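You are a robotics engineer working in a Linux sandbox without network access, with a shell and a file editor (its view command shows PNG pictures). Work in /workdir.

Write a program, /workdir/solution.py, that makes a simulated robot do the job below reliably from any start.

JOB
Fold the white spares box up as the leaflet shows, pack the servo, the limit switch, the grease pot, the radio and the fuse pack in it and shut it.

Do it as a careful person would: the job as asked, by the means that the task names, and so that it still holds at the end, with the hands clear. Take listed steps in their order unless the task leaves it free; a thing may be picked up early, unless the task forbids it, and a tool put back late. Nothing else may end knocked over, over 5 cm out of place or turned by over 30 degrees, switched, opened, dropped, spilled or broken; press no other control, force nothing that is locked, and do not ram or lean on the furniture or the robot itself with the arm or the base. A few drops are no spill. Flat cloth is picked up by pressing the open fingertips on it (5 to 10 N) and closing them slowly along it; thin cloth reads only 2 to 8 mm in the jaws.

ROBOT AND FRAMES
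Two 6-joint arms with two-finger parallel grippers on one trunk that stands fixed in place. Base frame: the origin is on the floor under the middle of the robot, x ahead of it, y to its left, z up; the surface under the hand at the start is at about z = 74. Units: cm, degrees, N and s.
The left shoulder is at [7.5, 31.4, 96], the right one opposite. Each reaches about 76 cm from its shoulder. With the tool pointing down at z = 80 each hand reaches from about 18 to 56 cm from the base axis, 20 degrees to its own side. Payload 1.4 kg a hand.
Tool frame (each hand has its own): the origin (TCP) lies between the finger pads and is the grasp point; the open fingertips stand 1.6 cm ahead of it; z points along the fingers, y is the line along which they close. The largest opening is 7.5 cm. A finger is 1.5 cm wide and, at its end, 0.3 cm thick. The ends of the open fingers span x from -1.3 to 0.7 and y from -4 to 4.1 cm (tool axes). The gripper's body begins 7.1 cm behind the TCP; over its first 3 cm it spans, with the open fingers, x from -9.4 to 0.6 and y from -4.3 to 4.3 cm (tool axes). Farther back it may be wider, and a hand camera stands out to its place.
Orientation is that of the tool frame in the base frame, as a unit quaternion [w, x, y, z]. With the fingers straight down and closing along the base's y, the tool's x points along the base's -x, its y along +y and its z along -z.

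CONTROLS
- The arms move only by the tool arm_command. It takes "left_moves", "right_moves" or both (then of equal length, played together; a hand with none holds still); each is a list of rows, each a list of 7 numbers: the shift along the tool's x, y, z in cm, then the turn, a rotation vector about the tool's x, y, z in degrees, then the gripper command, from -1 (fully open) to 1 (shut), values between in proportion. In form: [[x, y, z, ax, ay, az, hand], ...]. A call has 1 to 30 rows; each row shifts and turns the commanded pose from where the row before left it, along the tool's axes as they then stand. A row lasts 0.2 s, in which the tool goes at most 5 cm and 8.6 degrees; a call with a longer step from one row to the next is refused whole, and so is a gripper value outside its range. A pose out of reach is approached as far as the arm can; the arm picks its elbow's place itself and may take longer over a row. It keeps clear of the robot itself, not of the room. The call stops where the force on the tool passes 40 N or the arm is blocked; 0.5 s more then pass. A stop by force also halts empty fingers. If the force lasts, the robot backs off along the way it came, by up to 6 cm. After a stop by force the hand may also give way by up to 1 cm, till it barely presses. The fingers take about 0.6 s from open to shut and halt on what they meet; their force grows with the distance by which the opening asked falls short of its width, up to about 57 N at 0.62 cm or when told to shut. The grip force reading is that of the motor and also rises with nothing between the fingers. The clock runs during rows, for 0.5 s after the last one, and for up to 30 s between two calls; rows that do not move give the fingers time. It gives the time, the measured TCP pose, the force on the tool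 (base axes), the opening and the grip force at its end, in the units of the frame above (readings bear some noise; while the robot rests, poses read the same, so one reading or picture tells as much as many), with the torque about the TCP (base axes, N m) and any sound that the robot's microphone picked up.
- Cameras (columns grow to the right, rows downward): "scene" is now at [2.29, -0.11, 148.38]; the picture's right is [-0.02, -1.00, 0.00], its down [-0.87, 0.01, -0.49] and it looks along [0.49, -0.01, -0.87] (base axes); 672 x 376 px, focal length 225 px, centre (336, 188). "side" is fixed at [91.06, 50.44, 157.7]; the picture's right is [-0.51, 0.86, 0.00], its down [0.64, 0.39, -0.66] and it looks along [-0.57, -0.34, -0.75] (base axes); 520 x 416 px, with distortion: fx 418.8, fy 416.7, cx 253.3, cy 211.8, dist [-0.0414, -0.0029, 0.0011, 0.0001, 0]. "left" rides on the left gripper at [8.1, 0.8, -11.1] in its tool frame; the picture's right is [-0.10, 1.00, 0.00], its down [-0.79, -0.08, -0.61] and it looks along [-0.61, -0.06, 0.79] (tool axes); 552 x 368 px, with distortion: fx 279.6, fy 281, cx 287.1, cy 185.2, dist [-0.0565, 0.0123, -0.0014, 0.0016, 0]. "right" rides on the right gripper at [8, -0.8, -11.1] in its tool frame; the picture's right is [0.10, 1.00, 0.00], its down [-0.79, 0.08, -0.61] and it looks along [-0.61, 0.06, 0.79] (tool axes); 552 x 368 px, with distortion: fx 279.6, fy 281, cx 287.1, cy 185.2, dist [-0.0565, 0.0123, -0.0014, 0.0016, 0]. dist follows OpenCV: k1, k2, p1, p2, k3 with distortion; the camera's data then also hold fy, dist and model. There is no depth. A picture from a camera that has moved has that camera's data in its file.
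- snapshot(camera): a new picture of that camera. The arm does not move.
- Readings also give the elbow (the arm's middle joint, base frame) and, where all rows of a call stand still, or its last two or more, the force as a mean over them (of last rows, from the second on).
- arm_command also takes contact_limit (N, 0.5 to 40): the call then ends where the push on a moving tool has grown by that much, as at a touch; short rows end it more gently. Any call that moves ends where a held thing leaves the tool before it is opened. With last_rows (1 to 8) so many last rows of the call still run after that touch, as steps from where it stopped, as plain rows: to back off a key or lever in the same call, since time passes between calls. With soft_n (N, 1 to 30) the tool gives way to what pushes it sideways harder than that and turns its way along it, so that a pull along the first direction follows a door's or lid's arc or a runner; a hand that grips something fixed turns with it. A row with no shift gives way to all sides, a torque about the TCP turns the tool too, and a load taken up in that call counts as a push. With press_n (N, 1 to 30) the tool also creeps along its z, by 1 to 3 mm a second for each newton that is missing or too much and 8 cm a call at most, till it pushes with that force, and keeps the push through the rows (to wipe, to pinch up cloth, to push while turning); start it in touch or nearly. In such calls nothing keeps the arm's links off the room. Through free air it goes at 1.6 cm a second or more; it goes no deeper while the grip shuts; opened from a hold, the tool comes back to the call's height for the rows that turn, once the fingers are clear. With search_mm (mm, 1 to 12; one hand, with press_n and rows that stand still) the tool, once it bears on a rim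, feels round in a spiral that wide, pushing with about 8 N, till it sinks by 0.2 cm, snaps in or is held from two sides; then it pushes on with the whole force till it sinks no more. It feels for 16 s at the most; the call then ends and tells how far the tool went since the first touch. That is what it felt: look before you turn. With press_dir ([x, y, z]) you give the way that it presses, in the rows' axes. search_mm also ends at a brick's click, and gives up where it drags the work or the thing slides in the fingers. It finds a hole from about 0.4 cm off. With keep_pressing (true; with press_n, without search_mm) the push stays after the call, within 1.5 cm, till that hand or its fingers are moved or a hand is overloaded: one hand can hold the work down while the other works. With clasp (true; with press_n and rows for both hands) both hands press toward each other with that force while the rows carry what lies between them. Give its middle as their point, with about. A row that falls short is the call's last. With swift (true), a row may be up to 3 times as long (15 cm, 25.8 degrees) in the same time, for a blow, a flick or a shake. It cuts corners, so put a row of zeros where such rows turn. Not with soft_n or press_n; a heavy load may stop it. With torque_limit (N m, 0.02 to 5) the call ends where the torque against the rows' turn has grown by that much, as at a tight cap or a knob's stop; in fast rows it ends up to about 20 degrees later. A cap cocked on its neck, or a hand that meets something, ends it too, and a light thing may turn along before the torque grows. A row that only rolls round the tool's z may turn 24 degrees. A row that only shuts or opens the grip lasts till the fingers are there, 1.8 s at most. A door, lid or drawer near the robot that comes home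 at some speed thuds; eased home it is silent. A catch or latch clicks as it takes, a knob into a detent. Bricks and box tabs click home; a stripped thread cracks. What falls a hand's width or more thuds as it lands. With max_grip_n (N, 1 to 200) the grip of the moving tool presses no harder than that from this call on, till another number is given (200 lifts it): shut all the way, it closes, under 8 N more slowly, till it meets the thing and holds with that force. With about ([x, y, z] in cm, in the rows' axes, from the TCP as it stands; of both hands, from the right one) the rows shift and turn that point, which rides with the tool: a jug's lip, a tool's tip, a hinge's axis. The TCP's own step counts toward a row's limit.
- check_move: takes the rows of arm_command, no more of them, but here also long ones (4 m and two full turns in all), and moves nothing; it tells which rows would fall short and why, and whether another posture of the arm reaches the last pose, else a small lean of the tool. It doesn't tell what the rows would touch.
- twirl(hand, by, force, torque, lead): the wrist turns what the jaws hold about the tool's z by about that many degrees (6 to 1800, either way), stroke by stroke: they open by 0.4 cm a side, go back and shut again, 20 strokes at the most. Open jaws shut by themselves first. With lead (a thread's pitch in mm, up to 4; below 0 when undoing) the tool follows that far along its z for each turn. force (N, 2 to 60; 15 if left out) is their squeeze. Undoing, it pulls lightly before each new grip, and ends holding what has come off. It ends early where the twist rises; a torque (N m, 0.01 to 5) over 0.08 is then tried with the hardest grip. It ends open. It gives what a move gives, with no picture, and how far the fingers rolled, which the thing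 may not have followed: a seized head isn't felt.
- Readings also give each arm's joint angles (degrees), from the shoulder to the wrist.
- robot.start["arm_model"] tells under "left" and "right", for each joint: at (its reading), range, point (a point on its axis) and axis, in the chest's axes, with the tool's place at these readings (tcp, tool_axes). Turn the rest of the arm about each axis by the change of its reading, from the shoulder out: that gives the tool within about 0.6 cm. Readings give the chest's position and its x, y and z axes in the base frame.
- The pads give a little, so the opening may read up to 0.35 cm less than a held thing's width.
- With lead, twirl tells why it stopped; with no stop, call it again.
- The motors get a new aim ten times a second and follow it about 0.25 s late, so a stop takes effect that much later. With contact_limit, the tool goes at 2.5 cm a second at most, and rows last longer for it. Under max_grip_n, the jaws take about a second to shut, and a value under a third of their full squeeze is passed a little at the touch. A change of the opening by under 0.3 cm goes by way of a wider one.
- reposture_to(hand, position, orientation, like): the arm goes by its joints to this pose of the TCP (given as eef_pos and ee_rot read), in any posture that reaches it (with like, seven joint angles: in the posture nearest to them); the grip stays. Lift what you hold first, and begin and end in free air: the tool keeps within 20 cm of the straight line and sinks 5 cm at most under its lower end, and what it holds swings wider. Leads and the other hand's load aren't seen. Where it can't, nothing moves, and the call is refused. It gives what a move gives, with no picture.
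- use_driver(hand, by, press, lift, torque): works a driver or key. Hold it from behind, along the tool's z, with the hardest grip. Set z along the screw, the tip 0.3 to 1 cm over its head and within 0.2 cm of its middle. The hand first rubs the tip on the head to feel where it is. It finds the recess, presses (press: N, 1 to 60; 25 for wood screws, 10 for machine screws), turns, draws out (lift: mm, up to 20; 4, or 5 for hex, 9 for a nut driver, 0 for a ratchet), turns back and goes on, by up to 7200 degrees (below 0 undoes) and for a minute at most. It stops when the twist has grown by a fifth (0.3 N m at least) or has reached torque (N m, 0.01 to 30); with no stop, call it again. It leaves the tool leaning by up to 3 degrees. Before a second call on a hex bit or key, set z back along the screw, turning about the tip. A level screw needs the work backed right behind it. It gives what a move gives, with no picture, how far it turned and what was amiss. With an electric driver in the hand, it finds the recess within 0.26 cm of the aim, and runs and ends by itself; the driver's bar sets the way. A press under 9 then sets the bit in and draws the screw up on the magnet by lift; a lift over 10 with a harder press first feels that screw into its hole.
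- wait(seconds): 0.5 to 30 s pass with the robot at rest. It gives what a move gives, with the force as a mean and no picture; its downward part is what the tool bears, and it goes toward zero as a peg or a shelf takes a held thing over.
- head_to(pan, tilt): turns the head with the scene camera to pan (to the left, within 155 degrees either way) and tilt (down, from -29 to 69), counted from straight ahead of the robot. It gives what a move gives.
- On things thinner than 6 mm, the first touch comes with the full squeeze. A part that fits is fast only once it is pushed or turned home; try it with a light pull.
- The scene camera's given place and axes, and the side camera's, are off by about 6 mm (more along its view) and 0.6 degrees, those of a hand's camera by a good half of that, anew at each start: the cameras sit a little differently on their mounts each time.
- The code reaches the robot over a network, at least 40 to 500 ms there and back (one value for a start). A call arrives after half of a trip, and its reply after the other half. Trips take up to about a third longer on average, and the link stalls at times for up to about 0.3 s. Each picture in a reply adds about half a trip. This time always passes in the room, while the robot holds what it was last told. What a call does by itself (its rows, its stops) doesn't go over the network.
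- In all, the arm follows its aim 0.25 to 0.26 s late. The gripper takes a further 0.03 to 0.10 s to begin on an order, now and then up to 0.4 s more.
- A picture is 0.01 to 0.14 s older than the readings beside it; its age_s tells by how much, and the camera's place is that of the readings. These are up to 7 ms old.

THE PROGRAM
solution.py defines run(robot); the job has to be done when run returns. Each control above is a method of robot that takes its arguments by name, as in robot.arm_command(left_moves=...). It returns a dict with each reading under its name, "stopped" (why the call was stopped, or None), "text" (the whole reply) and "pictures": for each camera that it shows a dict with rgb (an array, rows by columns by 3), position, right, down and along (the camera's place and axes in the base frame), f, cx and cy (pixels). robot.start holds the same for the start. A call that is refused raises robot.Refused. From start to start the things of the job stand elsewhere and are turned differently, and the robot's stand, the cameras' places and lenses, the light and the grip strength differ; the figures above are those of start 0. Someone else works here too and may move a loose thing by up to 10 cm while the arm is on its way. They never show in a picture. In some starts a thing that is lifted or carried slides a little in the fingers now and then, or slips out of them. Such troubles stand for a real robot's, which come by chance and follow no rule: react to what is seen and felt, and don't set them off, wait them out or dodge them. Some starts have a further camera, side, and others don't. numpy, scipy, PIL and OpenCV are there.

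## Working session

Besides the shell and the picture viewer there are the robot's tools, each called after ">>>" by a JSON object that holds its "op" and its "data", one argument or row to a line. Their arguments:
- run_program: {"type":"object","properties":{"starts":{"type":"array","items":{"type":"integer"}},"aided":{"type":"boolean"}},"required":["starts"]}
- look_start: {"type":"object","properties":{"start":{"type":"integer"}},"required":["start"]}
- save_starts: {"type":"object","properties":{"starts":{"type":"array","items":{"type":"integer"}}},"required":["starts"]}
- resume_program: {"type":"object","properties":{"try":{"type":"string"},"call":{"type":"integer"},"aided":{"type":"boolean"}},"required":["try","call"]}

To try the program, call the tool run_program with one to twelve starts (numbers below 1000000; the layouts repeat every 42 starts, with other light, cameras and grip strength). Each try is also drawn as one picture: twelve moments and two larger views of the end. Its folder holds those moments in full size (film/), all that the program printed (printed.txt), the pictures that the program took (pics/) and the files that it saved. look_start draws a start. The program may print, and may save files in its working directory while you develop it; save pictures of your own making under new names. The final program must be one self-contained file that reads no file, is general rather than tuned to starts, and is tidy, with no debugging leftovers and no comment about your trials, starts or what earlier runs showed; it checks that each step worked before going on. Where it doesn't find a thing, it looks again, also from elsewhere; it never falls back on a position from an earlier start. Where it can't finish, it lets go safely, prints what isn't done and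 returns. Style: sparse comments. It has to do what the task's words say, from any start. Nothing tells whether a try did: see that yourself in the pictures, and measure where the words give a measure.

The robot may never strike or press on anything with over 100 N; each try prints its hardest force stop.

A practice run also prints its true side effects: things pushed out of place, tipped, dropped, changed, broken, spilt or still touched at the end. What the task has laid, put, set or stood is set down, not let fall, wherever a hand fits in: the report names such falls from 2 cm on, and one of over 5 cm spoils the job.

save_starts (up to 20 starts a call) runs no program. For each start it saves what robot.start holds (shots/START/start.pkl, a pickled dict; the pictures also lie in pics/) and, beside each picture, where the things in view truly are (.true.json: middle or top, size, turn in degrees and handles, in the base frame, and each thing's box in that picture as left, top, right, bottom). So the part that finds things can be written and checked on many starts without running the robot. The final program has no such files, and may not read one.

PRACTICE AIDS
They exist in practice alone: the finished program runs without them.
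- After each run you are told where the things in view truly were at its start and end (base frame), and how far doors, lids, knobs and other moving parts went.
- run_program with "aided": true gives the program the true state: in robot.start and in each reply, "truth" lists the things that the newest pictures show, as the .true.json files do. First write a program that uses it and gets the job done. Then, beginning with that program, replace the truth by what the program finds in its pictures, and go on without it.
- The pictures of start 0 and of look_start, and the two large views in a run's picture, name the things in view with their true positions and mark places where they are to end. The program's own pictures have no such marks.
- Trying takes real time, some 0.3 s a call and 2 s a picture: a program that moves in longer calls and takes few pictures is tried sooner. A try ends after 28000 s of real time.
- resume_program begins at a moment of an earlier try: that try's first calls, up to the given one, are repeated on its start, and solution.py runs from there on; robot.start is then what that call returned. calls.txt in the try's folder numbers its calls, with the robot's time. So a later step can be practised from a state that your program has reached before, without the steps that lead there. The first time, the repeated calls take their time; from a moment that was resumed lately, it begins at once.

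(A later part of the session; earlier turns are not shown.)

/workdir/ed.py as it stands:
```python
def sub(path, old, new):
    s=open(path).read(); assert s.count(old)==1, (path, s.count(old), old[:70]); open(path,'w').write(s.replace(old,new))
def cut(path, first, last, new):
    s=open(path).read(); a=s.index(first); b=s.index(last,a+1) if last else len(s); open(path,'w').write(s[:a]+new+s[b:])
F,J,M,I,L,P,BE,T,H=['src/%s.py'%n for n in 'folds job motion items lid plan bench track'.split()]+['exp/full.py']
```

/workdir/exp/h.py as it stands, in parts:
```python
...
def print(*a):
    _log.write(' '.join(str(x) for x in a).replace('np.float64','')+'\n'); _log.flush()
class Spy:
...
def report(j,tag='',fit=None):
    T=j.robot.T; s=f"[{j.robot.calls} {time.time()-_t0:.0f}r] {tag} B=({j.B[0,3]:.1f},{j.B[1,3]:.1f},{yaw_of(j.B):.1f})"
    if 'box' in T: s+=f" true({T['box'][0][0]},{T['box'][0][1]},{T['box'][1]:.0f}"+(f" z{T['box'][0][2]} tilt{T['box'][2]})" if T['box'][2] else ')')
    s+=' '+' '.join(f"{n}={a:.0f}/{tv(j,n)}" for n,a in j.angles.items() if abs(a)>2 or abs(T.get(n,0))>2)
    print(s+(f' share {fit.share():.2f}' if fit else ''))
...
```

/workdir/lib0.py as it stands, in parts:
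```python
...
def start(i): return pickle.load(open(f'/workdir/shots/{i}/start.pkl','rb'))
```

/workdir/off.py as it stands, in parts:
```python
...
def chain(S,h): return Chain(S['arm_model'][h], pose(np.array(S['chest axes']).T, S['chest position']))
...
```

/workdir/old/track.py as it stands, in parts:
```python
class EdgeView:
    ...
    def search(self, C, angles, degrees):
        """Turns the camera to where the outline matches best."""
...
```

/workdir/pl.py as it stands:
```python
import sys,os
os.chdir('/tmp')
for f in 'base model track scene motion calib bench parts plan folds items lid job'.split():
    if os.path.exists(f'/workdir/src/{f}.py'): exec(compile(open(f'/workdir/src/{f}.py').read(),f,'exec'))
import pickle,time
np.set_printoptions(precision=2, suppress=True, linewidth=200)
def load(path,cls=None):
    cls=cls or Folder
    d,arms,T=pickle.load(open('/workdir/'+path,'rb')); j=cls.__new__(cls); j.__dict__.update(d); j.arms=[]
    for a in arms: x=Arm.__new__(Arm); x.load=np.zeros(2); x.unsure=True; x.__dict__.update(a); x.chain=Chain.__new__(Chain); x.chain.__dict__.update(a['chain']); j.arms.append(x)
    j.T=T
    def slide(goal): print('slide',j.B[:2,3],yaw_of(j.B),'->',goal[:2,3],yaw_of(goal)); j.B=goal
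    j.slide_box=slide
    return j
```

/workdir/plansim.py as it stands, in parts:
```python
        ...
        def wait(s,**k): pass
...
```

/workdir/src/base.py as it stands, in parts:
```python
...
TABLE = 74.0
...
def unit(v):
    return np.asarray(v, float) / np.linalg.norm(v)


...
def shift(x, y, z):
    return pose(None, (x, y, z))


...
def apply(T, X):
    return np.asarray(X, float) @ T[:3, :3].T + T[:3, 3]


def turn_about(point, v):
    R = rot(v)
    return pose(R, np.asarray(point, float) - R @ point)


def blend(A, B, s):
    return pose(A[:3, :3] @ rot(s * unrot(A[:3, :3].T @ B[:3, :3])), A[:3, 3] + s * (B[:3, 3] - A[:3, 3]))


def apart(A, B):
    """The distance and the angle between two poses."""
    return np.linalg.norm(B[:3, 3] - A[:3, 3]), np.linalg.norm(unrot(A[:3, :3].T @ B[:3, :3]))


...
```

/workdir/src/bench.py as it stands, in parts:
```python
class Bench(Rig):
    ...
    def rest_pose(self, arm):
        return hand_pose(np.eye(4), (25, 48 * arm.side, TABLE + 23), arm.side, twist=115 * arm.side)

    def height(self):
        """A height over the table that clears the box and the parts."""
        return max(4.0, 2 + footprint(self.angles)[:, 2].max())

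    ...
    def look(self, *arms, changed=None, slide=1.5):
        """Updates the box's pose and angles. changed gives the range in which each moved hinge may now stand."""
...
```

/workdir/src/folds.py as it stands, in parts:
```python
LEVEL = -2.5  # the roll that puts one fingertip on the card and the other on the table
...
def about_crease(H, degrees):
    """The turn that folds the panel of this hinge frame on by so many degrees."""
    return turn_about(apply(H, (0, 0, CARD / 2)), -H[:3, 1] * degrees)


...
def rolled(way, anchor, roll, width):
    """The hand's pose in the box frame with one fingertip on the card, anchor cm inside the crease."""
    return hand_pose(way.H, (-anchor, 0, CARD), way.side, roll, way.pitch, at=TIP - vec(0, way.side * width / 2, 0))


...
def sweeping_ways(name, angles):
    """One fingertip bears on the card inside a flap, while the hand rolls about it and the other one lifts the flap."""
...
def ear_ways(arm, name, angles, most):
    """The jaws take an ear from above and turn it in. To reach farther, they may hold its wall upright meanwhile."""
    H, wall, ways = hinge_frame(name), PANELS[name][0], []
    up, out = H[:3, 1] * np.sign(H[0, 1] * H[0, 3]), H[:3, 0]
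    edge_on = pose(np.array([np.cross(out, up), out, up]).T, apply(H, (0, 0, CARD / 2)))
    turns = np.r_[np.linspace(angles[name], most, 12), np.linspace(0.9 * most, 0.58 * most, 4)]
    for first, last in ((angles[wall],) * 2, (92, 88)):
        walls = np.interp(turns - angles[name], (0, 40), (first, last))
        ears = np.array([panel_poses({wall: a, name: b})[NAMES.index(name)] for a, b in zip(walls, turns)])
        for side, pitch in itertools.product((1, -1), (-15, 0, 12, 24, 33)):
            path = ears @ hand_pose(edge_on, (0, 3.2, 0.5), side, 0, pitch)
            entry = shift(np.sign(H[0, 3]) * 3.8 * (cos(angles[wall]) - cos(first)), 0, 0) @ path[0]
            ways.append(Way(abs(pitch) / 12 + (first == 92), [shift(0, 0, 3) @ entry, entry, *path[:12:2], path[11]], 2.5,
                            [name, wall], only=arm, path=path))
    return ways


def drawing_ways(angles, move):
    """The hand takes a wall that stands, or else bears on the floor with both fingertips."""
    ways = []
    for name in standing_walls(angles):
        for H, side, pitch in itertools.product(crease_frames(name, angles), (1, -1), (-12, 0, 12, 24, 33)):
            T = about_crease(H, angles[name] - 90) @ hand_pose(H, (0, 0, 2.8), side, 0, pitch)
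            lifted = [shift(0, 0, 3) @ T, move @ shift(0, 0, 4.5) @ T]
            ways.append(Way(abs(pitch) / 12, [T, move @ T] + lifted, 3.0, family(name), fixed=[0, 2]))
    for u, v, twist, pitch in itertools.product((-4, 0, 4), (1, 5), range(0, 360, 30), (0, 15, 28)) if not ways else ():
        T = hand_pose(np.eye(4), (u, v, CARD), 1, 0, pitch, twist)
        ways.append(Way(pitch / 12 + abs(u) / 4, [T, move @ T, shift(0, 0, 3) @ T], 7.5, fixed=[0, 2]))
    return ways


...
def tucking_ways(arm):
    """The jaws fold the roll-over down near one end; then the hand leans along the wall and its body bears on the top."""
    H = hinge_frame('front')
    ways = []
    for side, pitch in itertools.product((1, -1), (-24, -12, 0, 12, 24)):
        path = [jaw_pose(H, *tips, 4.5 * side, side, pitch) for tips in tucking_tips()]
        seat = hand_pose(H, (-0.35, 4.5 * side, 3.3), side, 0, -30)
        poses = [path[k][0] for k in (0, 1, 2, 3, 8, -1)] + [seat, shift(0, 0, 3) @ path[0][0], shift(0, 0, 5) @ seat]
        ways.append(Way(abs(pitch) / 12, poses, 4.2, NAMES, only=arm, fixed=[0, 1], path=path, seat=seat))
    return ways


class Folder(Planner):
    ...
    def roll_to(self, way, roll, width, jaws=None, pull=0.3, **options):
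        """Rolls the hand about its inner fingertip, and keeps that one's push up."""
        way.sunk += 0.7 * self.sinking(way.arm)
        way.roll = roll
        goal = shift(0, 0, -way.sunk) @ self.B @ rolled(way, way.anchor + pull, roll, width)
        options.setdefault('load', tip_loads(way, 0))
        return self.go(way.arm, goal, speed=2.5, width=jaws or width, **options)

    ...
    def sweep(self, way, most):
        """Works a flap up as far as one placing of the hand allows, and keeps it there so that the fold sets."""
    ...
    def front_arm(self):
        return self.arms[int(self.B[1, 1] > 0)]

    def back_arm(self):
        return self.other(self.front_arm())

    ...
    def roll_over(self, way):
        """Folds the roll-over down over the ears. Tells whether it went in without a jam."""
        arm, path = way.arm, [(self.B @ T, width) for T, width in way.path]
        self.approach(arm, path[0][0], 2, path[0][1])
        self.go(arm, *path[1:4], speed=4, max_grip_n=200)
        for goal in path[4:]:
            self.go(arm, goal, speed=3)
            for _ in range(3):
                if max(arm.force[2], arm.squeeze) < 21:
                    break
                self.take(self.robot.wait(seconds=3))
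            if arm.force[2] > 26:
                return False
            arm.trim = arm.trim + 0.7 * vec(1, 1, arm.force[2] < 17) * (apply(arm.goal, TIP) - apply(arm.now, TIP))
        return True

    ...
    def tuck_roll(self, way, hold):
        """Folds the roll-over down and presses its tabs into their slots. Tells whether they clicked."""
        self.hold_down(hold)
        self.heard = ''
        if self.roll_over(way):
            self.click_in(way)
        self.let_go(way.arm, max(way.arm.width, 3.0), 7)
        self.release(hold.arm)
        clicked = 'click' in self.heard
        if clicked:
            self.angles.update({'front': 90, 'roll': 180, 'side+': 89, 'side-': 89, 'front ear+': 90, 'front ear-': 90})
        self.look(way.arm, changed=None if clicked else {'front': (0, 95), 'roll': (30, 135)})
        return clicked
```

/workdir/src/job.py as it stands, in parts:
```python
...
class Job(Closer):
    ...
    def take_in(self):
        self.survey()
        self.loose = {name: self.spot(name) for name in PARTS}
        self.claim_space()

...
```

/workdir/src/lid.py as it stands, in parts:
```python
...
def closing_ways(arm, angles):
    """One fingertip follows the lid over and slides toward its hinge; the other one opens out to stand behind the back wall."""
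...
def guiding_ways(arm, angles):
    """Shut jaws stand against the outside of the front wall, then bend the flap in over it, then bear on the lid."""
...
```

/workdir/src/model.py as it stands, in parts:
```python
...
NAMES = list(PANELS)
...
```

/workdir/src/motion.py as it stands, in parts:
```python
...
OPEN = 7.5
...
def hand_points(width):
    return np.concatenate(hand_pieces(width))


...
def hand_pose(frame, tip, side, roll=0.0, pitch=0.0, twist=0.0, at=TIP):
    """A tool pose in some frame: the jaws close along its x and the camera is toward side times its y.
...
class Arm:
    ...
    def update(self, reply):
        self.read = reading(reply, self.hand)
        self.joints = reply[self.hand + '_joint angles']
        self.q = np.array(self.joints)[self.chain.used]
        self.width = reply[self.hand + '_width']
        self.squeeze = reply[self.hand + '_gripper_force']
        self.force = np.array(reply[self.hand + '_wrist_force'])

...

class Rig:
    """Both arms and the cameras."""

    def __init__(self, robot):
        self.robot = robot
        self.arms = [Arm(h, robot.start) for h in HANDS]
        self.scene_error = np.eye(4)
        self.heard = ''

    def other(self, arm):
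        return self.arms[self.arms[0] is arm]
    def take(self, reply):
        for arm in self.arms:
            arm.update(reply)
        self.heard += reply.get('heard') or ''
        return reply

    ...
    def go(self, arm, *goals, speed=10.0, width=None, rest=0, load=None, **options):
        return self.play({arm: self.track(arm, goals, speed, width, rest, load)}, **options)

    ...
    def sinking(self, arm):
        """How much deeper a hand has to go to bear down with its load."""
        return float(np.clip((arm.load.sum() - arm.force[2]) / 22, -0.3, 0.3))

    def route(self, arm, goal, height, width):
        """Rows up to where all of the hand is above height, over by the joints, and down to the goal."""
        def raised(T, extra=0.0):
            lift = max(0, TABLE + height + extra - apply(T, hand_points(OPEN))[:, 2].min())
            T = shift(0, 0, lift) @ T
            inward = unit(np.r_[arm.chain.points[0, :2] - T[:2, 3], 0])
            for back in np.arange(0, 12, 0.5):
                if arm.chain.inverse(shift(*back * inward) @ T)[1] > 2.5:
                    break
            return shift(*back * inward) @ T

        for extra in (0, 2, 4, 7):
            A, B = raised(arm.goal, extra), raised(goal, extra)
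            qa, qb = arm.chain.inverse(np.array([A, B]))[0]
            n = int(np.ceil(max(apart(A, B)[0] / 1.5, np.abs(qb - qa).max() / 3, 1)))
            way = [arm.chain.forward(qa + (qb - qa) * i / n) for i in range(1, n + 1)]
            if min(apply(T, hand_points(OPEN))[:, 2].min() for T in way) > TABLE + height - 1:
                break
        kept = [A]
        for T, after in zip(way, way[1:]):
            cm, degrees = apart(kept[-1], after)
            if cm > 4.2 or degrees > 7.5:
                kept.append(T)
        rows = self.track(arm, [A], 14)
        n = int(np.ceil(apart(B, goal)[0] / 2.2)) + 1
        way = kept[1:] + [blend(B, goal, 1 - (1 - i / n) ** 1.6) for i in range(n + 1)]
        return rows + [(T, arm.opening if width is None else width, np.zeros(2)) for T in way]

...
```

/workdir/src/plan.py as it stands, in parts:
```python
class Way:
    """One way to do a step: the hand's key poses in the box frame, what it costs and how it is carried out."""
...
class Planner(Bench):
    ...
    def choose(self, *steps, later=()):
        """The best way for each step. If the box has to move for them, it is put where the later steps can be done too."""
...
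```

```bash
cd /workdir; cat > ps2.py <<'E'
import pickle,re
rows=pickle.load(open('/tmp/ps.pkl','rb'))
for r in sorted(rows,key=lambda r:(r[2]>3,r[6],int(r[7]))):
    if not r[6].startswith('076') or r[2]>8 or r[8]>3: continue
    seq=[]
    for l in open(f'runs/{r[6]}/trace.txt'):
        w=l.split()
        if int(w[0])>int(r[7]):
            if w[1].startswith('lift_off'): break
            m=[m for m in re.finditer(r'\|\w p(\S+),\S+,(\S+) e\S+ w(\S+) g(\S+) F\S+,(\S+)',l) if abs(float(m[1]))<5]
            if m and w[1].startswith(('set_down','roll_to','press')): seq.append((w[1][:5],w[2],float(m[0][1]),float(m[0][3]),m[0][4]))
    k=next((i for i,s in enumerate(seq) if s[0]=='set_d'),None)
    if k is None: continue
    print(r[6][9:],r[7],r[0],f'{r[1]:.0f}/{r[3]:.0f}',f's{r[4]}p{r[5]}','→',r[2],'|',*[f"{s[1]}:{s[2]-s[3]/2:.1f},{s[2]+s[3]/2:.1f}g{s[4]}" for s in seq[k-1:] if s[0]!='press' or s is seq[k-1]][:7])
E
python3 ps2.py
```

```text
13 101 side 14/-114 s-1p0 → 0 | 0:-1.9,5.5g0 1:-1.5,4.9g7 -0:-0.9,5.3g10 7:-1.1,5.1g9 15:-1.1,4.9g13 1:-1.1,4.1g0
16 184 side 19/152 s1p0 → 0 | 0:-2.0,5.4g0 2:-1.3,4.9g4 0:-1.0,5.2g16 8:-1.2,5.0g15 0:-1.0,4.2g0
16 201 side 23/153 s-1p0 → 1 | 0:-2.0,5.4g0 1:-1.7,4.7g5 0:-1.2,5.2g17 1:-1.2,4.2g0
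16 217 side 23/153 s-1p0 → 0 | 1:-1.9,5.5g0 2:-1.5,4.7g5 0:-1.0,5.2g17 8:-1.1,5.1g15 0:-1.2,4.2g0
16 235 side 18/145 s1p12 → 0 | 0:-2.0,5.4g0 2:-1.5,4.9g8 0:-1.1,5.3g17 8:-1.3,5.1g16 0:-1.3,4.1g0
16 253 side 24/153 s-1p-12 → 0 | 0:-2.0,5.4g0 2:-1.5,4.9g11 0:-1.2,5.2g10 0:-1.2,5.0g0
16 514 roll 8/-63 s-1p12 → 0 | -0,-0:-1.2,5.2g0 -0,0:-0.4,4.8g0 -0,0:0.7,4.9g4 -0,0:0.4,4.4g0
16 951 wing 7/51 s1p0 → 0 | -0:-2.9,4.5g0 -0:-2.6,3.6g3 -0:-2.1,3.5g10 0:-2.2,3.2g0
16 971 wing 3/-32 s-1p0 → 0 | 0:-2.8,4.6g0 0:-2.4,4.0g0 0:-1.7,3.7g7 8:-1.8,3.5g5 0:-2.0,3.2g0
16 1068 flap 28/142 s-1p-12 → 0 | 0:-2.9,4.5g0 0:-2.0,4.2g1 0:-0.8,4.6g0
2 737 wing 18/171 s-1p-12 → 0 | 0:-2.7,4.7g0 1:-2.3,4.3g1 0:-1.7,4.5g15 9:-1.9,4.3g13 0:-1.7,3.3g0
2 754 wing 18/170 s1p24 → 0 | 0:-2.7,4.7g0 1:-2.3,4.1g5 0:-1.3,4.5g11 9:-1.6,4.2g9 0:-1.7,3.7g0
2 875 wing 4/11 s1p0 → 0 | 1:-2.9,4.5g0 2:-2.4,4.0g8 0:-2.5,3.7g14 10:-2.6,3.6g11 0:-2.6,2.6g0
2 892 wing 6/11 s-1p0 → 0 | 0:-2.9,4.5g0 2:-2.4,3.8g4 0:-2.6,3.6g13 9:-2.6,3.4g11 0:-2.6,2.4g0
2 909 wing 5/11 s1p12 → 0 | 0:-2.8,4.6g0 1:-2.5,3.9g3 0:-2.4,3.6g15 10:-2.5,3.5g12 0:-2.6,2.6g0
2 926 wing 6/11 s-1p-12 → 1 | 0:-2.9,4.5g0 2:-2.3,3.9g5 0:-2.1,3.7g13 10:-2.2,3.6g10 0:-2.2,3.0g0
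39 45 side 5/-48 s-1p24 → 0 | 0:-2.2,5.2g0 1:-1.6,4.8g6 0:-1.3,4.5g8 8:-1.3,4.5g9 0:-1.3,3.9g0
39 77 side 3/2 s-1p0 → 0 | -0:-2.2,5.2g0 -0:-1.5,4.8g0 -0:-0.6,4.6g5 0:-1.6,3.4g0
39 500 wing 3/-11 s1p0 → 0 | -0:-2.9,4.5g0 -0:-2.1,4.1g0 -0:-1.1,4.1g8 0:-3.1,1.9g0
39 517 wing 3/-11 s1p-12 → 0 | 0:-2.9,4.5g0 1:-2.5,3.9g6 0:-2.1,3.9g11 8:-2.8,3.2g10 0:-2.7,2.5g0
39 536 wing 2/-11 s-1p12 → 0 | -0:-3.1,4.3g0 -0:-2.4,3.8g2 -0:-1.6,3.6g6 0:-4.2,1.0g0
39 552 wing 2/-12 s1p12 → 0 | -0:-3.0,4.4g0 -0:-2.3,3.9g0 -0:-1.4,3.8g6 0:-5.1,-0.1g0
39 569 wing 3/-11 s-1p24 → 0 | 0:-2.9,4.5g0 1:-2.3,3.9g2 0:-2.4,3.8g13 8:-3.5,2.5g9 1:-3.0,2.0g0
39 598 wing 2/-8 s-1p0 → 0 | -0:-2.6,4.8g0 -0:-2.1,4.1g0 -0:-1.2,4.0g7 0:-4.0,1.0g0
39 614 wing 2/-9 s1p24 → 0 | -0:-3.1,4.3g0 -0:-2.6,3.6g0 -0:-1.8,3.4g6 0:-5.3,-0.1g0
39 646 wing 2/-4 s-1p-12 → 0 | 0:-1.8,5.6g0 -0:-1.5,4.7g0 -0:-1.0,4.2g6 0:-4.9,0.1g0
39 660 wing 2/-6 s1p0 → 0 | -0:-2.7,4.7g0 2:-2.5,3.7g4 1:-2.3,3.9g14 1:-3.8,1.4g0
4 136 side 1/12 s-1p-12 → 0 | 0:-2.1,5.3g0 2:-1.4,5.0g5 0:-1.5,4.7g12 9:-1.0,5.2g10 0:-1.3,4.1g0
4 153 side 3/-54 s-1p24 → 0 | 0:-2.1,5.3g0 1:-1.8,4.4g3 0:-1.2,4.4g12 8:-1.4,4.2g10 0:-1.5,3.9g0
4 174 side 1/6 s1p24 → 0 | 0:-2.2,5.2g0 2:-1.4,4.8g2 0:-1.5,4.7g12 9:-1.0,5.2g11 0:-1.7,3.5g0
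4 761 wing 21/167 s-1p0 → 2 | 1:-2.8,4.6g0 1:-2.2,4.0g4 0:-1.5,4.5g10 9:-1.7,4.3g15 2:-1.6,3.6g0
6 151 side 3/-25 s1p0 → 0 | 0:-2.2,5.2g0 2:-1.6,4.6g3 -0:-1.8,4.4g15 7:-1.9,4.3g13 0:-1.8,3.4g0
12 45 side 1/-17 s1p-12 → 5 | 0:-2.2,5.2g0 2:-1.5,4.8g4 0:-1.3,4.7g16 8:-1.4,4.4g14 16:-1.6,4.2g12 5:-1.5,3.7g0
13 265 roll 14/-98 s-1p12 → 7 | 1,-0:-1.2,5.2g0 1,1:-0.8,4.8g8 1,-0:-0.6,5.0g9 4,3:-0.7,4.9g15 6,6:-0.8,4.8g14 10,10:-0.9,4.5g12 13,13:-1.0,4.4g10
14 253 roll 13/-86 s-1p12 → 7 | 1,-0:-1.1,5.3g0 1,1:-0.6,4.8g7 1,-0:-0.5,4.9g14 4,3:-0.5,4.9g13 6,6:-0.6,4.8g11 10,10:-0.8,4.6g10 13,13:-0.9,4.5g8
15 625 wing 6/9 s1p0 → 4 | 0:-3.0,4.5g0 2:-2.5,3.9g7 0:-2.6,3.6g16 10:-2.7,3.5g14 20:-2.8,3.4g10 4:-2.8,2.8g0
2 200 side 3/-19 s1p0 → 5 | 0:-2.2,5.2g0 2:-1.7,4.7g4 0:-1.8,4.4g16 8:-1.9,4.3g15 16:-2.0,4.2g11 5:-1.9,3.3g0
2 445 roll 14/-97 s-1p12 → 8 | 1,-0:-1.1,5.3g0 1,1:-0.7,4.7g4 1,0:-0.2,5.0g11 3,3:-0.4,4.8g10 6,6:-0.5,4.7g9 9,10:-0.6,4.6g13 12,13:-0.8,4.4g10
2 943 wing 5/11 s-1p12 → 4 | 1:-2.9,4.5g0 2:-2.6,4.2g0 1:-2.8,3.6g16 10:-2.8,3.5g13 20:-2.9,3.3g10 4:-2.9,2.5g0
2 960 wing 5/11 s-1p12 → 5 | 4:-2.8,4.6g0 6:-2.5,3.9g6 4:-2.6,3.6g13 14:-2.7,3.5g10 20:-2.6,3.4g12 5:-2.7,2.3g0
39 678 wing 2/-5 s1p0 → 7 | 0:-2.8,4.6g0 2:-2.6,3.8g11 1:-2.6,3.8g11 8:-4.7,1.7g9 19:-3.4,2.9g11 7:-3.5,1.7g0
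5 45 side 7/-37 s-1p0 → 6 | 0:-2.2,5.2g0 1:-1.9,4.5g7 0:-2.0,4.4g16 7:-2.0,4.2g15 15:-2.1,4.1g12 24:-2.3,3.9g16 6:-1.9,3.1g0
5 311 roll 24/-110 s-1p12 → 8 | 1,1:-1.1,5.3g0 2,2:-0.5,5.0g6 2,1:-0.2,5.2g13 4,4:-0.4,5.0g13 8,7:-0.5,4.9g11 11,10:-0.6,4.8g10 14,13:-0.8,4.6g9
6 333 roll 15/-112 s-1p12 → 5 | 1,-0:-1.1,5.3g0 1,1:-0.6,4.8g7 1,-0:-0.2,5.2g15 3,3:-0.4,5.0g14 6,6:-0.4,5.0g12 9,9:-0.6,4.8g12 12,12:-0.7,4.7g10
9 639 wing 5/7 s1p0 → 6 | 1:-2.8,4.6g0 3:-2.3,4.1g9 0:-2.6,3.8g9 10:-2.6,3.6g15 20:-2.7,3.5g11 6:-2.7,2.5g0
```

```bash
cd /workdir; cat > /tmp/e1.py <<'E'
import sys; sys.path.insert(0,'/workdir')
from ed import *
cut(M,"    def route(self, arm, goal, height, width):","        for extra in (0, 2, 4, 7):",'''    def route(self, arm, goal, height, width):
        """Rows up to where all of the hand is above height, over by the joints, and down to the goal."""
''')
sub(M,"            A, B = raised(arm.goal, extra), raised(goal, extra)\n","            A, B = arm.raised(arm.goal, height + extra), arm.raised(goal, height + extra)\n")
sub(M,'''

class Rig:''','''
    def raised(self, T, height):
        """The pose lifted till all of the hand is above height; drawn in or tipped outward where the arm needs that."""
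        inward = unit(np.r_[self.chain.points[0, :2] - T[:2, 3], 0])
        best, least = None, np.inf
        for back, tip in itertools.product(range(0, 13, 2), range(0, 49, 4)):
            if back + tip / 4 < least:
                U = shift(*back * inward) @ turn_about(T[:3, 3], tip * np.cross((0, 0, 1), inward)) @ T
                U = shift(0, 0, max(0, TABLE + height - apply(U, hand_points(OPEN))[:, 2].min())) @ U
                room = self.room(np.array([blend(T, U, 0.5), U]))
                cost = back + tip / 4 + 10 * np.maximum((1, 2.9) - room, 0).sum()
                if cost < least:
                    best, least = U, cost
        return best


class Rig:''')
E
python3 /tmp/e1.py; cat > /tmp/t1.py <<'E'
import sys; sys.path.insert(0,'/workdir')
from pl import *
import glob,re
for d in sorted(glob.glob('/workdir/runs/076*')):
    c=max(int(re.search(r'ck_(\d+)',f)[1]) for f in glob.glob(d+'/ck_*.pkl'))
    j=load(f'{d[9:]}/ck_{c}.pkl',Job)
    if j.stage<6: continue
    j.angles.update(back=38,lid=8); t=time.time()
    try: push,guide=j.choose(closing_ways(j.back_arm(),j.angles),guiding_ways(j.front_arm(),j.angles))
    except Trouble as e: print(d[-7:],e); continue
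    out=[]
    for way in (push,guide):
        arm=way.arm; arm.goal=j.rest_pose(arm)
        rows=j.route(arm,j.B@way.poses[0],j.height(),0)
        T=np.array([r[0] for r in rows]); U=arm.raised(j.B@way.poses[0],j.height())
        out.append(f"{len(rows)} room {arm.room(T).min():.1f} d {np.array(apart(U,j.B@way.poses[0]))} tilt→{U[:3,2]@unit(np.r_[U[:2,3]-arm.chain.points[0,:2],0])-(j.B@way.poses[0])[:3,2]@unit(np.r_[U[:2,3]-arm.chain.points[0,:2],0]):.2f}")
    print(d[-7:],f'h {j.height():.0f}',*out,f'{time.time()-t:.1f}s')
E
OMP_NUM_THREADS=1 python3 /tmp/t1.py
```

```text
start12 h 22 20 room 9.4 d [5.18 0.  ] tilt→0.00 18 room 3.1 d [16.19 12.  ] tilt→0.16 0.9s
start13 h 21 13 room 2.9 d [4.93 0.  ] tilt→0.00 22 room 10.9 d [16.04  0.  ] tilt→0.00 0.9s
start14 h 21 16 room 3.6 d [5.01 4.  ] tilt→0.05 20 room 9.4 d [16.14  0.  ] tilt→0.00 0.7s
start15 h 21 14 room 9.4 d [4.92 0.  ] tilt→0.00 23 room 10.2 d [16.1  0. ] tilt→0.00 0.7s
start16 h 21 18 room 8.2 d [4.88 0.  ] tilt→0.00 19 room 7.3 d [15.76 16.  ] tilt→0.21 0.7s
_start2 h 21 15 room 10.5 d [4.97 0.  ] tilt→0.00 22 room 10.9 d [16.16  0.  ] tilt→0.00 0.7s
start33 h 21 17 room 10.9 d [4.89 0.  ] tilt→0.00 20 room 3.7 d [15.83 12.  ] tilt→0.15 0.7s
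_start4 h 21 13 room 7.1 d [4.42 4.  ] tilt→0.06 24 room 10.9 d [16.15  0.  ] tilt→0.00 0.7s
_start5 h 22 15 room 11.0 d [5.15 0.  ] tilt→0.00 21 room 10.6 d [16.34  0.  ] tilt→0.00 0.7s
_start6 h 21 14 room 3.8 d [4.92 0.  ] tilt→0.00 23 room 9.7 d [16.03  0.  ] tilt→0.00 0.7s
_start9 h 21 15 room 5.8 d [5.01 4.  ] tilt→0.05 23 room 8.0 d [16.12  0.  ] tilt→0.00 0.7s
```

```bash
cd /workdir; cat > /tmp/e2.py <<'E'
import sys; sys.path.insert(0,'/workdir')
from ed import *
sub(F,"    for first, last in ((angles[wall],) * 2, (92, 88)):","    for first, last in ((min(angles[wall] + 5, 90),) * 2, (92, 88)):")
sub(F,'''    """The hand takes a wall that stands, or else bears on the floor with both fingertips."""''','''    """The hand takes a wall that stands, leaning it in so that its fold is kept; or else it bears on the floor."""''')
sub(F,"""            T = about_crease(H, angles[name] - 90) @ hand_pose(H, (0, 0, 2.8), side, 0, pitch)
""","""            lean = np.clip(angles[name] + 7, angles[name], max(90, angles[name])) - 90
            T = about_crease(H, angles[name] - 90) @ hand_pose(H, (0, 0, 2.8), side, lean + 90 - angles[name], pitch)
""")
sub(F,"""            lean = np.clip(angles[name] + 7, angles[name], max(90, angles[name])) - 90
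            T = about_crease(H, angles[name] - 90) @ hand_pose(H, (0, 0, 2.8), side, lean + 90 - angles[name], pitch)
""","""            T = about_crease(H, angles[name] - 90) @ hand_pose(H, (0, 0, 2.8), side, np.clip(90 - angles[name], 0, 7), pitch)
""")
sub(F,"""        seat = hand_pose(H, (-0.35, 4.5 * side, 3.3), side, 0, -30)
        poses = [path[k][0] for k in (0, 1, 2, 3, 8, -1)] + [seat, shift(0, 0, 3) @ path[0][0], shift(0, 0, 5) @ seat]
        ways.append(Way(abs(pitch) / 12, poses, 4.2, NAMES, only=arm, fixed=[0, 1], path=path, seat=seat))
""","""        seat = hand_pose(H, (-0.35, 4.5 * side, 3.3), side, 0, -30)
        shove = [hand_pose(H, (x, 4.5 * side, 4.3), side, -40, pitch) for x in (7, 0)]
        poses = [path[k][0] for k in (0, 1, 2, 3, 8, -1)] + [seat, shift(0, 0, 3) @ path[0][0], shift(0, 0, 5) @ seat]
        ways.append(Way(abs(pitch) / 12, poses, 4.2, NAMES, only=arm, fixed=[0, 1], path=path, seat=seat, shove=np.array(shove)))
""")
sub(F,"""        self.go(arm, *path[1:4], speed=4, max_grip_n=200)
        for goal in path[4:]:
            self.go(arm, goal, speed=3)
""","""        if self.angles['front'] < 44:
            self.go(arm, *[(T, 0.0) for T in self.B @ way.shove], speed=6)
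            self.take(self.robot.wait(seconds=6))
            self.go(arm, self.B @ way.shove[0], path[0], speed=7)
        self.go(arm, *path[1:4], speed=4, max_grip_n=200)
        for goal in path[4:]:
            if arm.squeeze > 6 and arm.width > 4.8:
                return False
            self.go(arm, goal, speed=3)
""")
sub(F,"max(way.arm.width, 3.0), 7)","max(way.arm.width + 1.5, 3.0), 7)")
E
python3 /tmp/e2.py; cat > exp/pr.py <<'E'
VAR={}
def prise(self,way):
    arm=way.arm; v=VAR
    jaws=arm.width-2.0
    stopped=self.roll_to(way,LEVEL,arm.width-0.1,jaws,0,load=arm.load,rest=2,max_grip_n=v['g0'])
    if v['cont']:
        rolls=[LEVEL+5,way.top]
    else: rolls=np.linspace(LEVEL,way.top,int(way.top/6)+2)[1:]
    for roll in rolls:
        if stopped or arm.squeeze<1.5: break
        if v['cont'] and roll>10:
            way.sunk+=0.7*self.sinking(arm); w=arm.width
            rs=np.linspace(way.roll,roll,5)[1:]; way.roll=roll
            stopped=self.go(arm,*[shift(0,0,-way.sunk)@self.B@rolled(way,way.anchor+0.1,r,w-0.4*(r/30)**2) for r in rs],speed=6.5,width=jaws,max_grip_n=v['g2'])
        else: stopped=self.roll_to(way,roll,arm.width,jaws,0.1,max_grip_n=v['g1'] if roll<19 else v['g2'])
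    return not stopped
Job.prise=prise
VARS={'B':dict(cont=1,g0=14,g1=14,g2=13,lv=-2.5),'C':dict(cont=0,g0=14,g1=19,g2=16,lv=-2.5),'D':dict(cont=0,g0=7,g1=14,g2=11,lv=-5),'E':dict(cont=1,g0=7,g1=14,g2=18,lv=-5)}
def run(robot):
    global LEVEL
    j=Job(Spy(robot)); j.take_in(); report(j,'survey')
    k=int(abs(robot.start['left_eef_pos'][0])*100)
    for name in ('wing+','wing-','flap','side+','side-'):
        k+=1; tag='BCDE'[k%4]; VAR.update(VARS[tag]); LEVEL=VAR['lv']
        try:
            way=j.choose(sweeping_ways(name,j.angles)); c=j.robot.calls
            j.sweep(way,142); j.look(way.arm,changed={name:(0,60)})
            print('RESULT',tag,name,c,round(j.robot.T[name]))
        except Trouble as e: print('STOP',name,e)
E
./b2 exp/pr.py
```

```text
(no output)
```

>>> {"op": "run_program", "data": {
  "starts": [39,2,16,4,9,6,13,12,15,5,0,33],
  "aided": true
}}

```text
start 39: the program ran to its end; ended at 282 s after 155 calls; force stops 5, the hardest at 72 N; side effects: none; picture: runs/077_start39/film.png
truly, at the start (base frame, cm): white spares box middle [45.5, 4.5, 74.1], turned -20.0 degrees; servo middle [49.1, -23.4, 75.0], turned 117.0 degrees; white spares box inside top [45.5, 4.6, 74.3], turned -20.0 degrees; limit switch middle [40.7, -19.0, 74.9], turned 152.0 degrees; grease pot middle [73.3, -16.0, 75.2], turned 152.0 degrees; radio middle [56.4, 45.4, 75.0], turned -35.0 degrees; fuse pack middle [37.8, 50.0, 75.1], turned 30.0 degrees; white spares box left front ear middle [31.0, -2.7, 74.1], turned to -0.0 degrees (shut 90.0, open 0.0); white spares box wall top middle [40.5, -9.1, 74.1], turned to -0.0 degrees (shut 90.0, open 0.0); white spares box inner wall middle [39.6, -11.6, 74.1], turned to 0.0 degrees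 (shut 90.0, open 0.0); white spares box front wall middle [41.5, -6.4, 74.1], turned to -0.0 degrees (shut 90.0, open 0.0); white spares box left side middle [35.0, 8.3, 74.1], turned to 0.0 degrees (shut 90.0, open 0.0); white spares box right front ear middle [51.8, -10.4, 74.1], turned to -0.0 degrees (shut 90.0, open 0.0); white spares box right side middle [55.9, 0.6, 74.1], turned to 0.0 degrees (shut 90.0, open 0.0); white spares box left back ear middle [39.0, 19.2, 74.1], turned to 0.0 degrees (shut 90.0, open 0.0); white spares box back wall middle [49.5, 15.4, 74.1], turned to -0.0 degrees (shut 90.0, open 0.0)
truly, at the end (base frame, cm): white spares box middle [43.2, 6.2, 74.1], turned -23.0 degrees; servo middle [49.1, -23.4, 75.0], turned 117.0 degrees; white spares box inside top [43.3, 6.4, 74.3], turned -23.0 degrees; limit switch middle [40.7, -19.0, 74.9], turned 152.0 degrees; grease pot middle [73.3, -16.0, 75.2], turned 152.0 degrees; radio middle [56.4, 45.4, 75.0], turned -35.0 degrees; fuse pack middle [37.8, 50.0, 75.1], turned 30.0 degrees; white spares box left back ear middle [37.6, 21.2, 74.4], turned to 0.3 degrees (shut 90.0, open 0.0); white spares box left side middle [33.0, 10.6, 74.4], turned to 5.7 degrees (shut 90.0, open 0.0); white spares box back wall middle [47.8, 16.9, 74.2], turned to 0.1 degrees (shut 90.0, open 0.0); white spares box left lid wing middle [43.2, 31.3, 74.8], turned to 19.5 degrees (shut 90.0, open 0.0); white spares box left front ear middle [28.4, -0.2, 74.4], turned to -0.0 degrees (shut 90.0, open 0.0); white spares box lid middle [52.2, 27.1, 74.2], turned to -0.1 degrees (shut 90.0, open 0.0); white spares box front wall middle [38.6, -4.5, 74.2], turned to 0.1 degrees (shut 90.0, open 0.0); white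 spares box right back ear middle [58.0, 12.4, 74.2], turned to 1.2 degrees (shut 90.0, open 0.0); white spares box right side middle [53.4, 1.8, 74.2], turned to 0.0 degrees (shut 90.0, open 0.0)
truly, parts that move: white spares box left front ear turns from 90 (shut) to 0 (open) degrees: -0 at the start, -0 to -0 on the way, -0 at the end; white spares box wall top turns from 90 (shut) to 0 (open) degrees: -0 at the start, -0 to -0 on the way, 0 at the end; white spares box inner wall turns from 90 (shut) to 0 (open) degrees: 0 at the start, 0 to 0 on the way, 0 at the end; white spares box front wall turns from 90 (shut) to 0 (open) degrees: -0 at the start, -0 to 0.1 on the way, 0.1 at the end; white spares box left side turns from 90 (shut) to 0 (open) degrees: 0 at the start, 0 to 6.5 on the way, 5.7 at the end; white spares box right front ear turns from 90 (shut) to 0 (open) degrees: -0 at the start, -0 to 0.2 on the way, 0.2 at the end; white spares box right side turns from 90 (shut) to 0 (open) degrees: 0 at the start, -0.2 to 0.1 on the way, 0 at the end; white spares box left back ear turns from 90 (shut) to 0 (open) degrees: 0 at the start, 0 to 0.3 on the way, 0.3 at the end

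start 2: the program ran to its end; ended at 296 s after 154 calls; force stops 1, the hardest at 40 N; side effects: none; picture: runs/077_start2/film.png
truly, at the start (base frame, cm): white spares box middle [50.6, 4.2, 74.1], turned 2.0 degrees; servo middle [43.4, -27.0, 75.0], turned 23.0 degrees; white spares box inside top [50.6, 4.4, 74.3], turned 2.0 degrees; limit switch middle [59.2, -19.6, 74.9], turned 27.0 degrees; grease pot middle [63.2, -27.0, 75.2], turned -1.0 degrees; radio middle [36.3, 37.3, 75.0], turned -31.0 degrees; fuse pack middle [54.6, 51.7, 75.1], turned 60.0 degrees; white spares box left back ear middle [39.2, 15.5, 74.1], turned to 0.0 degrees (shut 90.0, open 0.0); white spares box left side middle [39.5, 3.9, 74.1], turned to 0.0 degrees (shut 90.0, open 0.0); white spares box left lid wing middle [39.9, 27.0, 74.1], turned to 0.0 degrees (shut 90.0, open 0.0); battery cell middle [43.5, -47.5, 75.7], turned -90.0 degrees; line sensor middle [44.0, -41.5, 75.8], turned -90.0 degrees; battery cell middle [43.5, -53.0, 75.7], turned -90.0 degrees; white spares box back wall middle [50.3, 15.8, 74.1], turned to -0.0 degrees (shut 90.0, open 0.0); gear motor middle [43.0, -59.5, 75.9], turned -90.0 degrees; white spares box lid middle [50.0, 26.9, 74.1], turned to 0.0 degrees (shut 90.0, open 0.0)
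truly, at the end (base frame, cm): white spares box middle [45.7, -1.1, 74.1], turned 2.0 degrees; servo middle [43.4, -27.0, 75.0], turned 23.0 degrees; white spares box inside top [45.7, -0.9, 74.3], turned 2.0 degrees; limit switch middle [59.2, -19.6, 74.9], turned 27.0 degrees; grease pot middle [63.2, -27.0, 75.2], turned -1.0 degrees; radio middle [36.3, 37.3, 75.0], turned -31.0 degrees; fuse pack middle [54.6, 51.7, 75.1], turned 60.0 degrees; white spares box left back ear middle [34.3, 10.1, 74.8], turned to 0.2 degrees (shut 90.0, open 0.0); white spares box left side middle [34.7, -1.5, 74.8], turned to 15.5 degrees (shut 90.0, open 0.0); white spares box back wall middle [45.3, 10.5, 74.2], turned to 0.1 degrees (shut 90.0, open 0.0); white spares box left lid wing middle [34.8, 21.6, 74.2], turned to 0.2 degrees (shut 90.0, open 0.0); white spares box left front ear middle [35.1, -13.2, 74.8], turned to 0.2 degrees (shut 90.0, open 0.0); white spares box lid middle [44.9, 21.6, 74.2], turned to -0.1 degrees (shut 90.0, open 0.0); white spares box front wall middle [46.1, -12.7, 74.2], turned to 0.2 degrees (shut 90.0, open 0.0); white spares box right back ear middle [56.4, 10.9, 74.3], turned to 0.2 degrees (shut 90.0, open 0.0); white spares box right side middle [56.8, -0.7, 74.3], turned to 3.8 degrees (shut 90.0, open 0.0)
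truly, parts that move: white spares box left back ear turns from 90 (shut) to 0 (open) degrees: 0 at the start, 0 to 0.3 on the way, 0.2 at the end; white spares box left side turns from 90 (shut) to 0 (open) degrees: 0 at the start, 0 to 42.6 on the way, 15.5 at the end; white spares box left lid wing turns from 90 (shut) to 0 (open) degrees: 0 at the start, 0 to 0.2 on the way, 0.2 at the end; white spares box back wall turns from 90 (shut) to 0 (open) degrees: -0 at the start, -0.3 to 0.2 on the way, 0.1 at the end; white spares box lid turns from 90 (shut) to 0 (open) degrees: 0 at the start, -0.2 to 0.2 on the way, -0.1 at the end; white spares box lid flap turns from 90 (shut) to 0 (open) degrees: 0 at the start, 0 to 44.9 on the way, 19.4 at the end; white spares box right lid wing turns from 90 (shut) to 0 (open) degrees: 0 at the start, 0 to 18.3 on the way, 2.9 at the end; white spares box right back ear turns from 90 (shut) to 0 (open) degrees: 0 at the start, 0 to 0.2 on the way, 0.2 at the end

start 16: the program ran to its end; ended at 266 s after 147 calls; force stops 0; side effects: none; picture: runs/077_start16/film.png
truly, at the start (base frame, cm): white spares box middle [46.1, -13.5, 74.1], turned -5.0 degrees; servo middle [36.1, -38.1, 75.0], turned 20.0 degrees; white spares box inside top [46.1, -13.3, 74.3], turned -5.0 degrees; limit switch middle [51.1, -39.9, 74.9], turned -147.0 degrees; grease pot middle [61.5, -36.3, 75.2], turned 148.0 degrees; radio middle [45.9, 33.0, 75.0], turned 154.0 degrees; fuse pack middle [31.4, 23.8, 75.1], turned -124.0 degrees; battery cell middle [38.5, -57.5, 75.7], turned -90.0 degrees; battery cell middle [38.5, -63.0, 75.7], turned -90.0 degrees; line sensor middle [39.0, -51.5, 75.8], turned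 -90.0 degrees; gear motor middle [38.0, -69.5, 75.9], turned -90.0 degrees; white spares box left back ear middle [36.0, -1.0, 74.1], turned to 0.0 degrees (shut 90.0, open 0.0); parts board middle [43.5, -61.5, 75.0], turned -90.0 degrees; white spares box left lid wing middle [38.0, 10.3, 74.1], turned to 0.0 degrees (shut 90.0, open 0.0); white spares box left side middle [35.0, -12.5, 74.1], turned to 0.0 degrees (shut 90.0, open 0.0); long spacer middle [50.0, -55.6, 76.3], turned -90.0 degrees
truly, at the end (base frame, cm): white spares box middle [39.2, -14.2, 74.1], turned -2.0 degrees; servo middle [36.1, -38.1, 75.0], turned 20.0 degrees; white spares box inside top [39.2, -14.1, 74.3], turned -2.0 degrees; limit switch middle [51.1, -39.9, 74.9], turned -147.0 degrees; grease pot middle [61.5, -36.3, 75.2], turned 148.0 degrees; radio middle [45.9, 33.0, 75.0], turned 154.0 degrees; fuse pack middle [31.4, 23.8, 75.1], turned -124.0 degrees; white spares box left back ear middle [28.6, -2.4, 74.9], turned to 0.1 degrees (shut 90.0, open 0.0); white spares box left side middle [28.2, -13.9, 74.9], turned to 17.6 degrees (shut 90.0, open 0.0); white spares box back wall middle [39.6, -2.6, 74.2], turned to 0.0 degrees (shut 90.0, open 0.0); white spares box left lid wing middle [29.9, 9.1, 74.9], turned to 22.7 degrees (shut 90.0, open 0.0); white spares box left front ear middle [27.9, -25.7, 74.9], turned to 0.1 degrees (shut 90.0, open 0.0); white spares box lid middle [39.9, 8.5, 74.2], turned to -0.0 degrees (shut 90.0, open 0.0); white spares box front wall middle [38.9, -25.9, 74.2], turned to 0.5 degrees (shut 90.0, open 0.0); white spares box right back ear middle [50.6, -3.0, 74.5], turned to 0.2 degrees (shut 90.0, open 0.0); white spares box right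 side middle [50.3, -14.6, 74.5], turned to 8.8 degrees (shut 90.0, open 0.0)
truly, parts that move: white spares box left back ear turns from 90 (shut) to 0 (open) degrees: 0 at the start, 0 to 0.1 on the way, 0.1 at the end; white spares box left lid wing turns from 90 (shut) to 0 (open) degrees: 0 at the start, 0 to 52.1 on the way, 22.7 at the end; white spares box left side turns from 90 (shut) to 0 (open) degrees: 0 at the start, 0 to 41.6 on the way, 17.6 at the end; white spares box left front ear turns from 90 (shut) to 0 (open) degrees: -0 at the start, -0 to 0.1 on the way, 0.1 at the end; white spares box inner wall turns from 90 (shut) to 0 (open) degrees: 0 at the start, 0 to 0 on the way, 0 at the end; white spares box lid flap turns from 90 (shut) to 0 (open) degrees: 0 at the start, 0 to 46.7 on the way, 23 at the end; white spares box lid turns from 90 (shut) to 0 (open) degrees: 0 at the start, -0.2 to 0.3 on the way, -0 at the end; white spares box right lid wing turns from 90 (shut) to 0 (open) degrees: 0 at the start, 0 to 0.6 on the way, 0.3 at the end

start 4: the program ran to its end; ended at 238 s after 146 calls; force stops 0; side effects: none; picture: runs/077_start4/film.png
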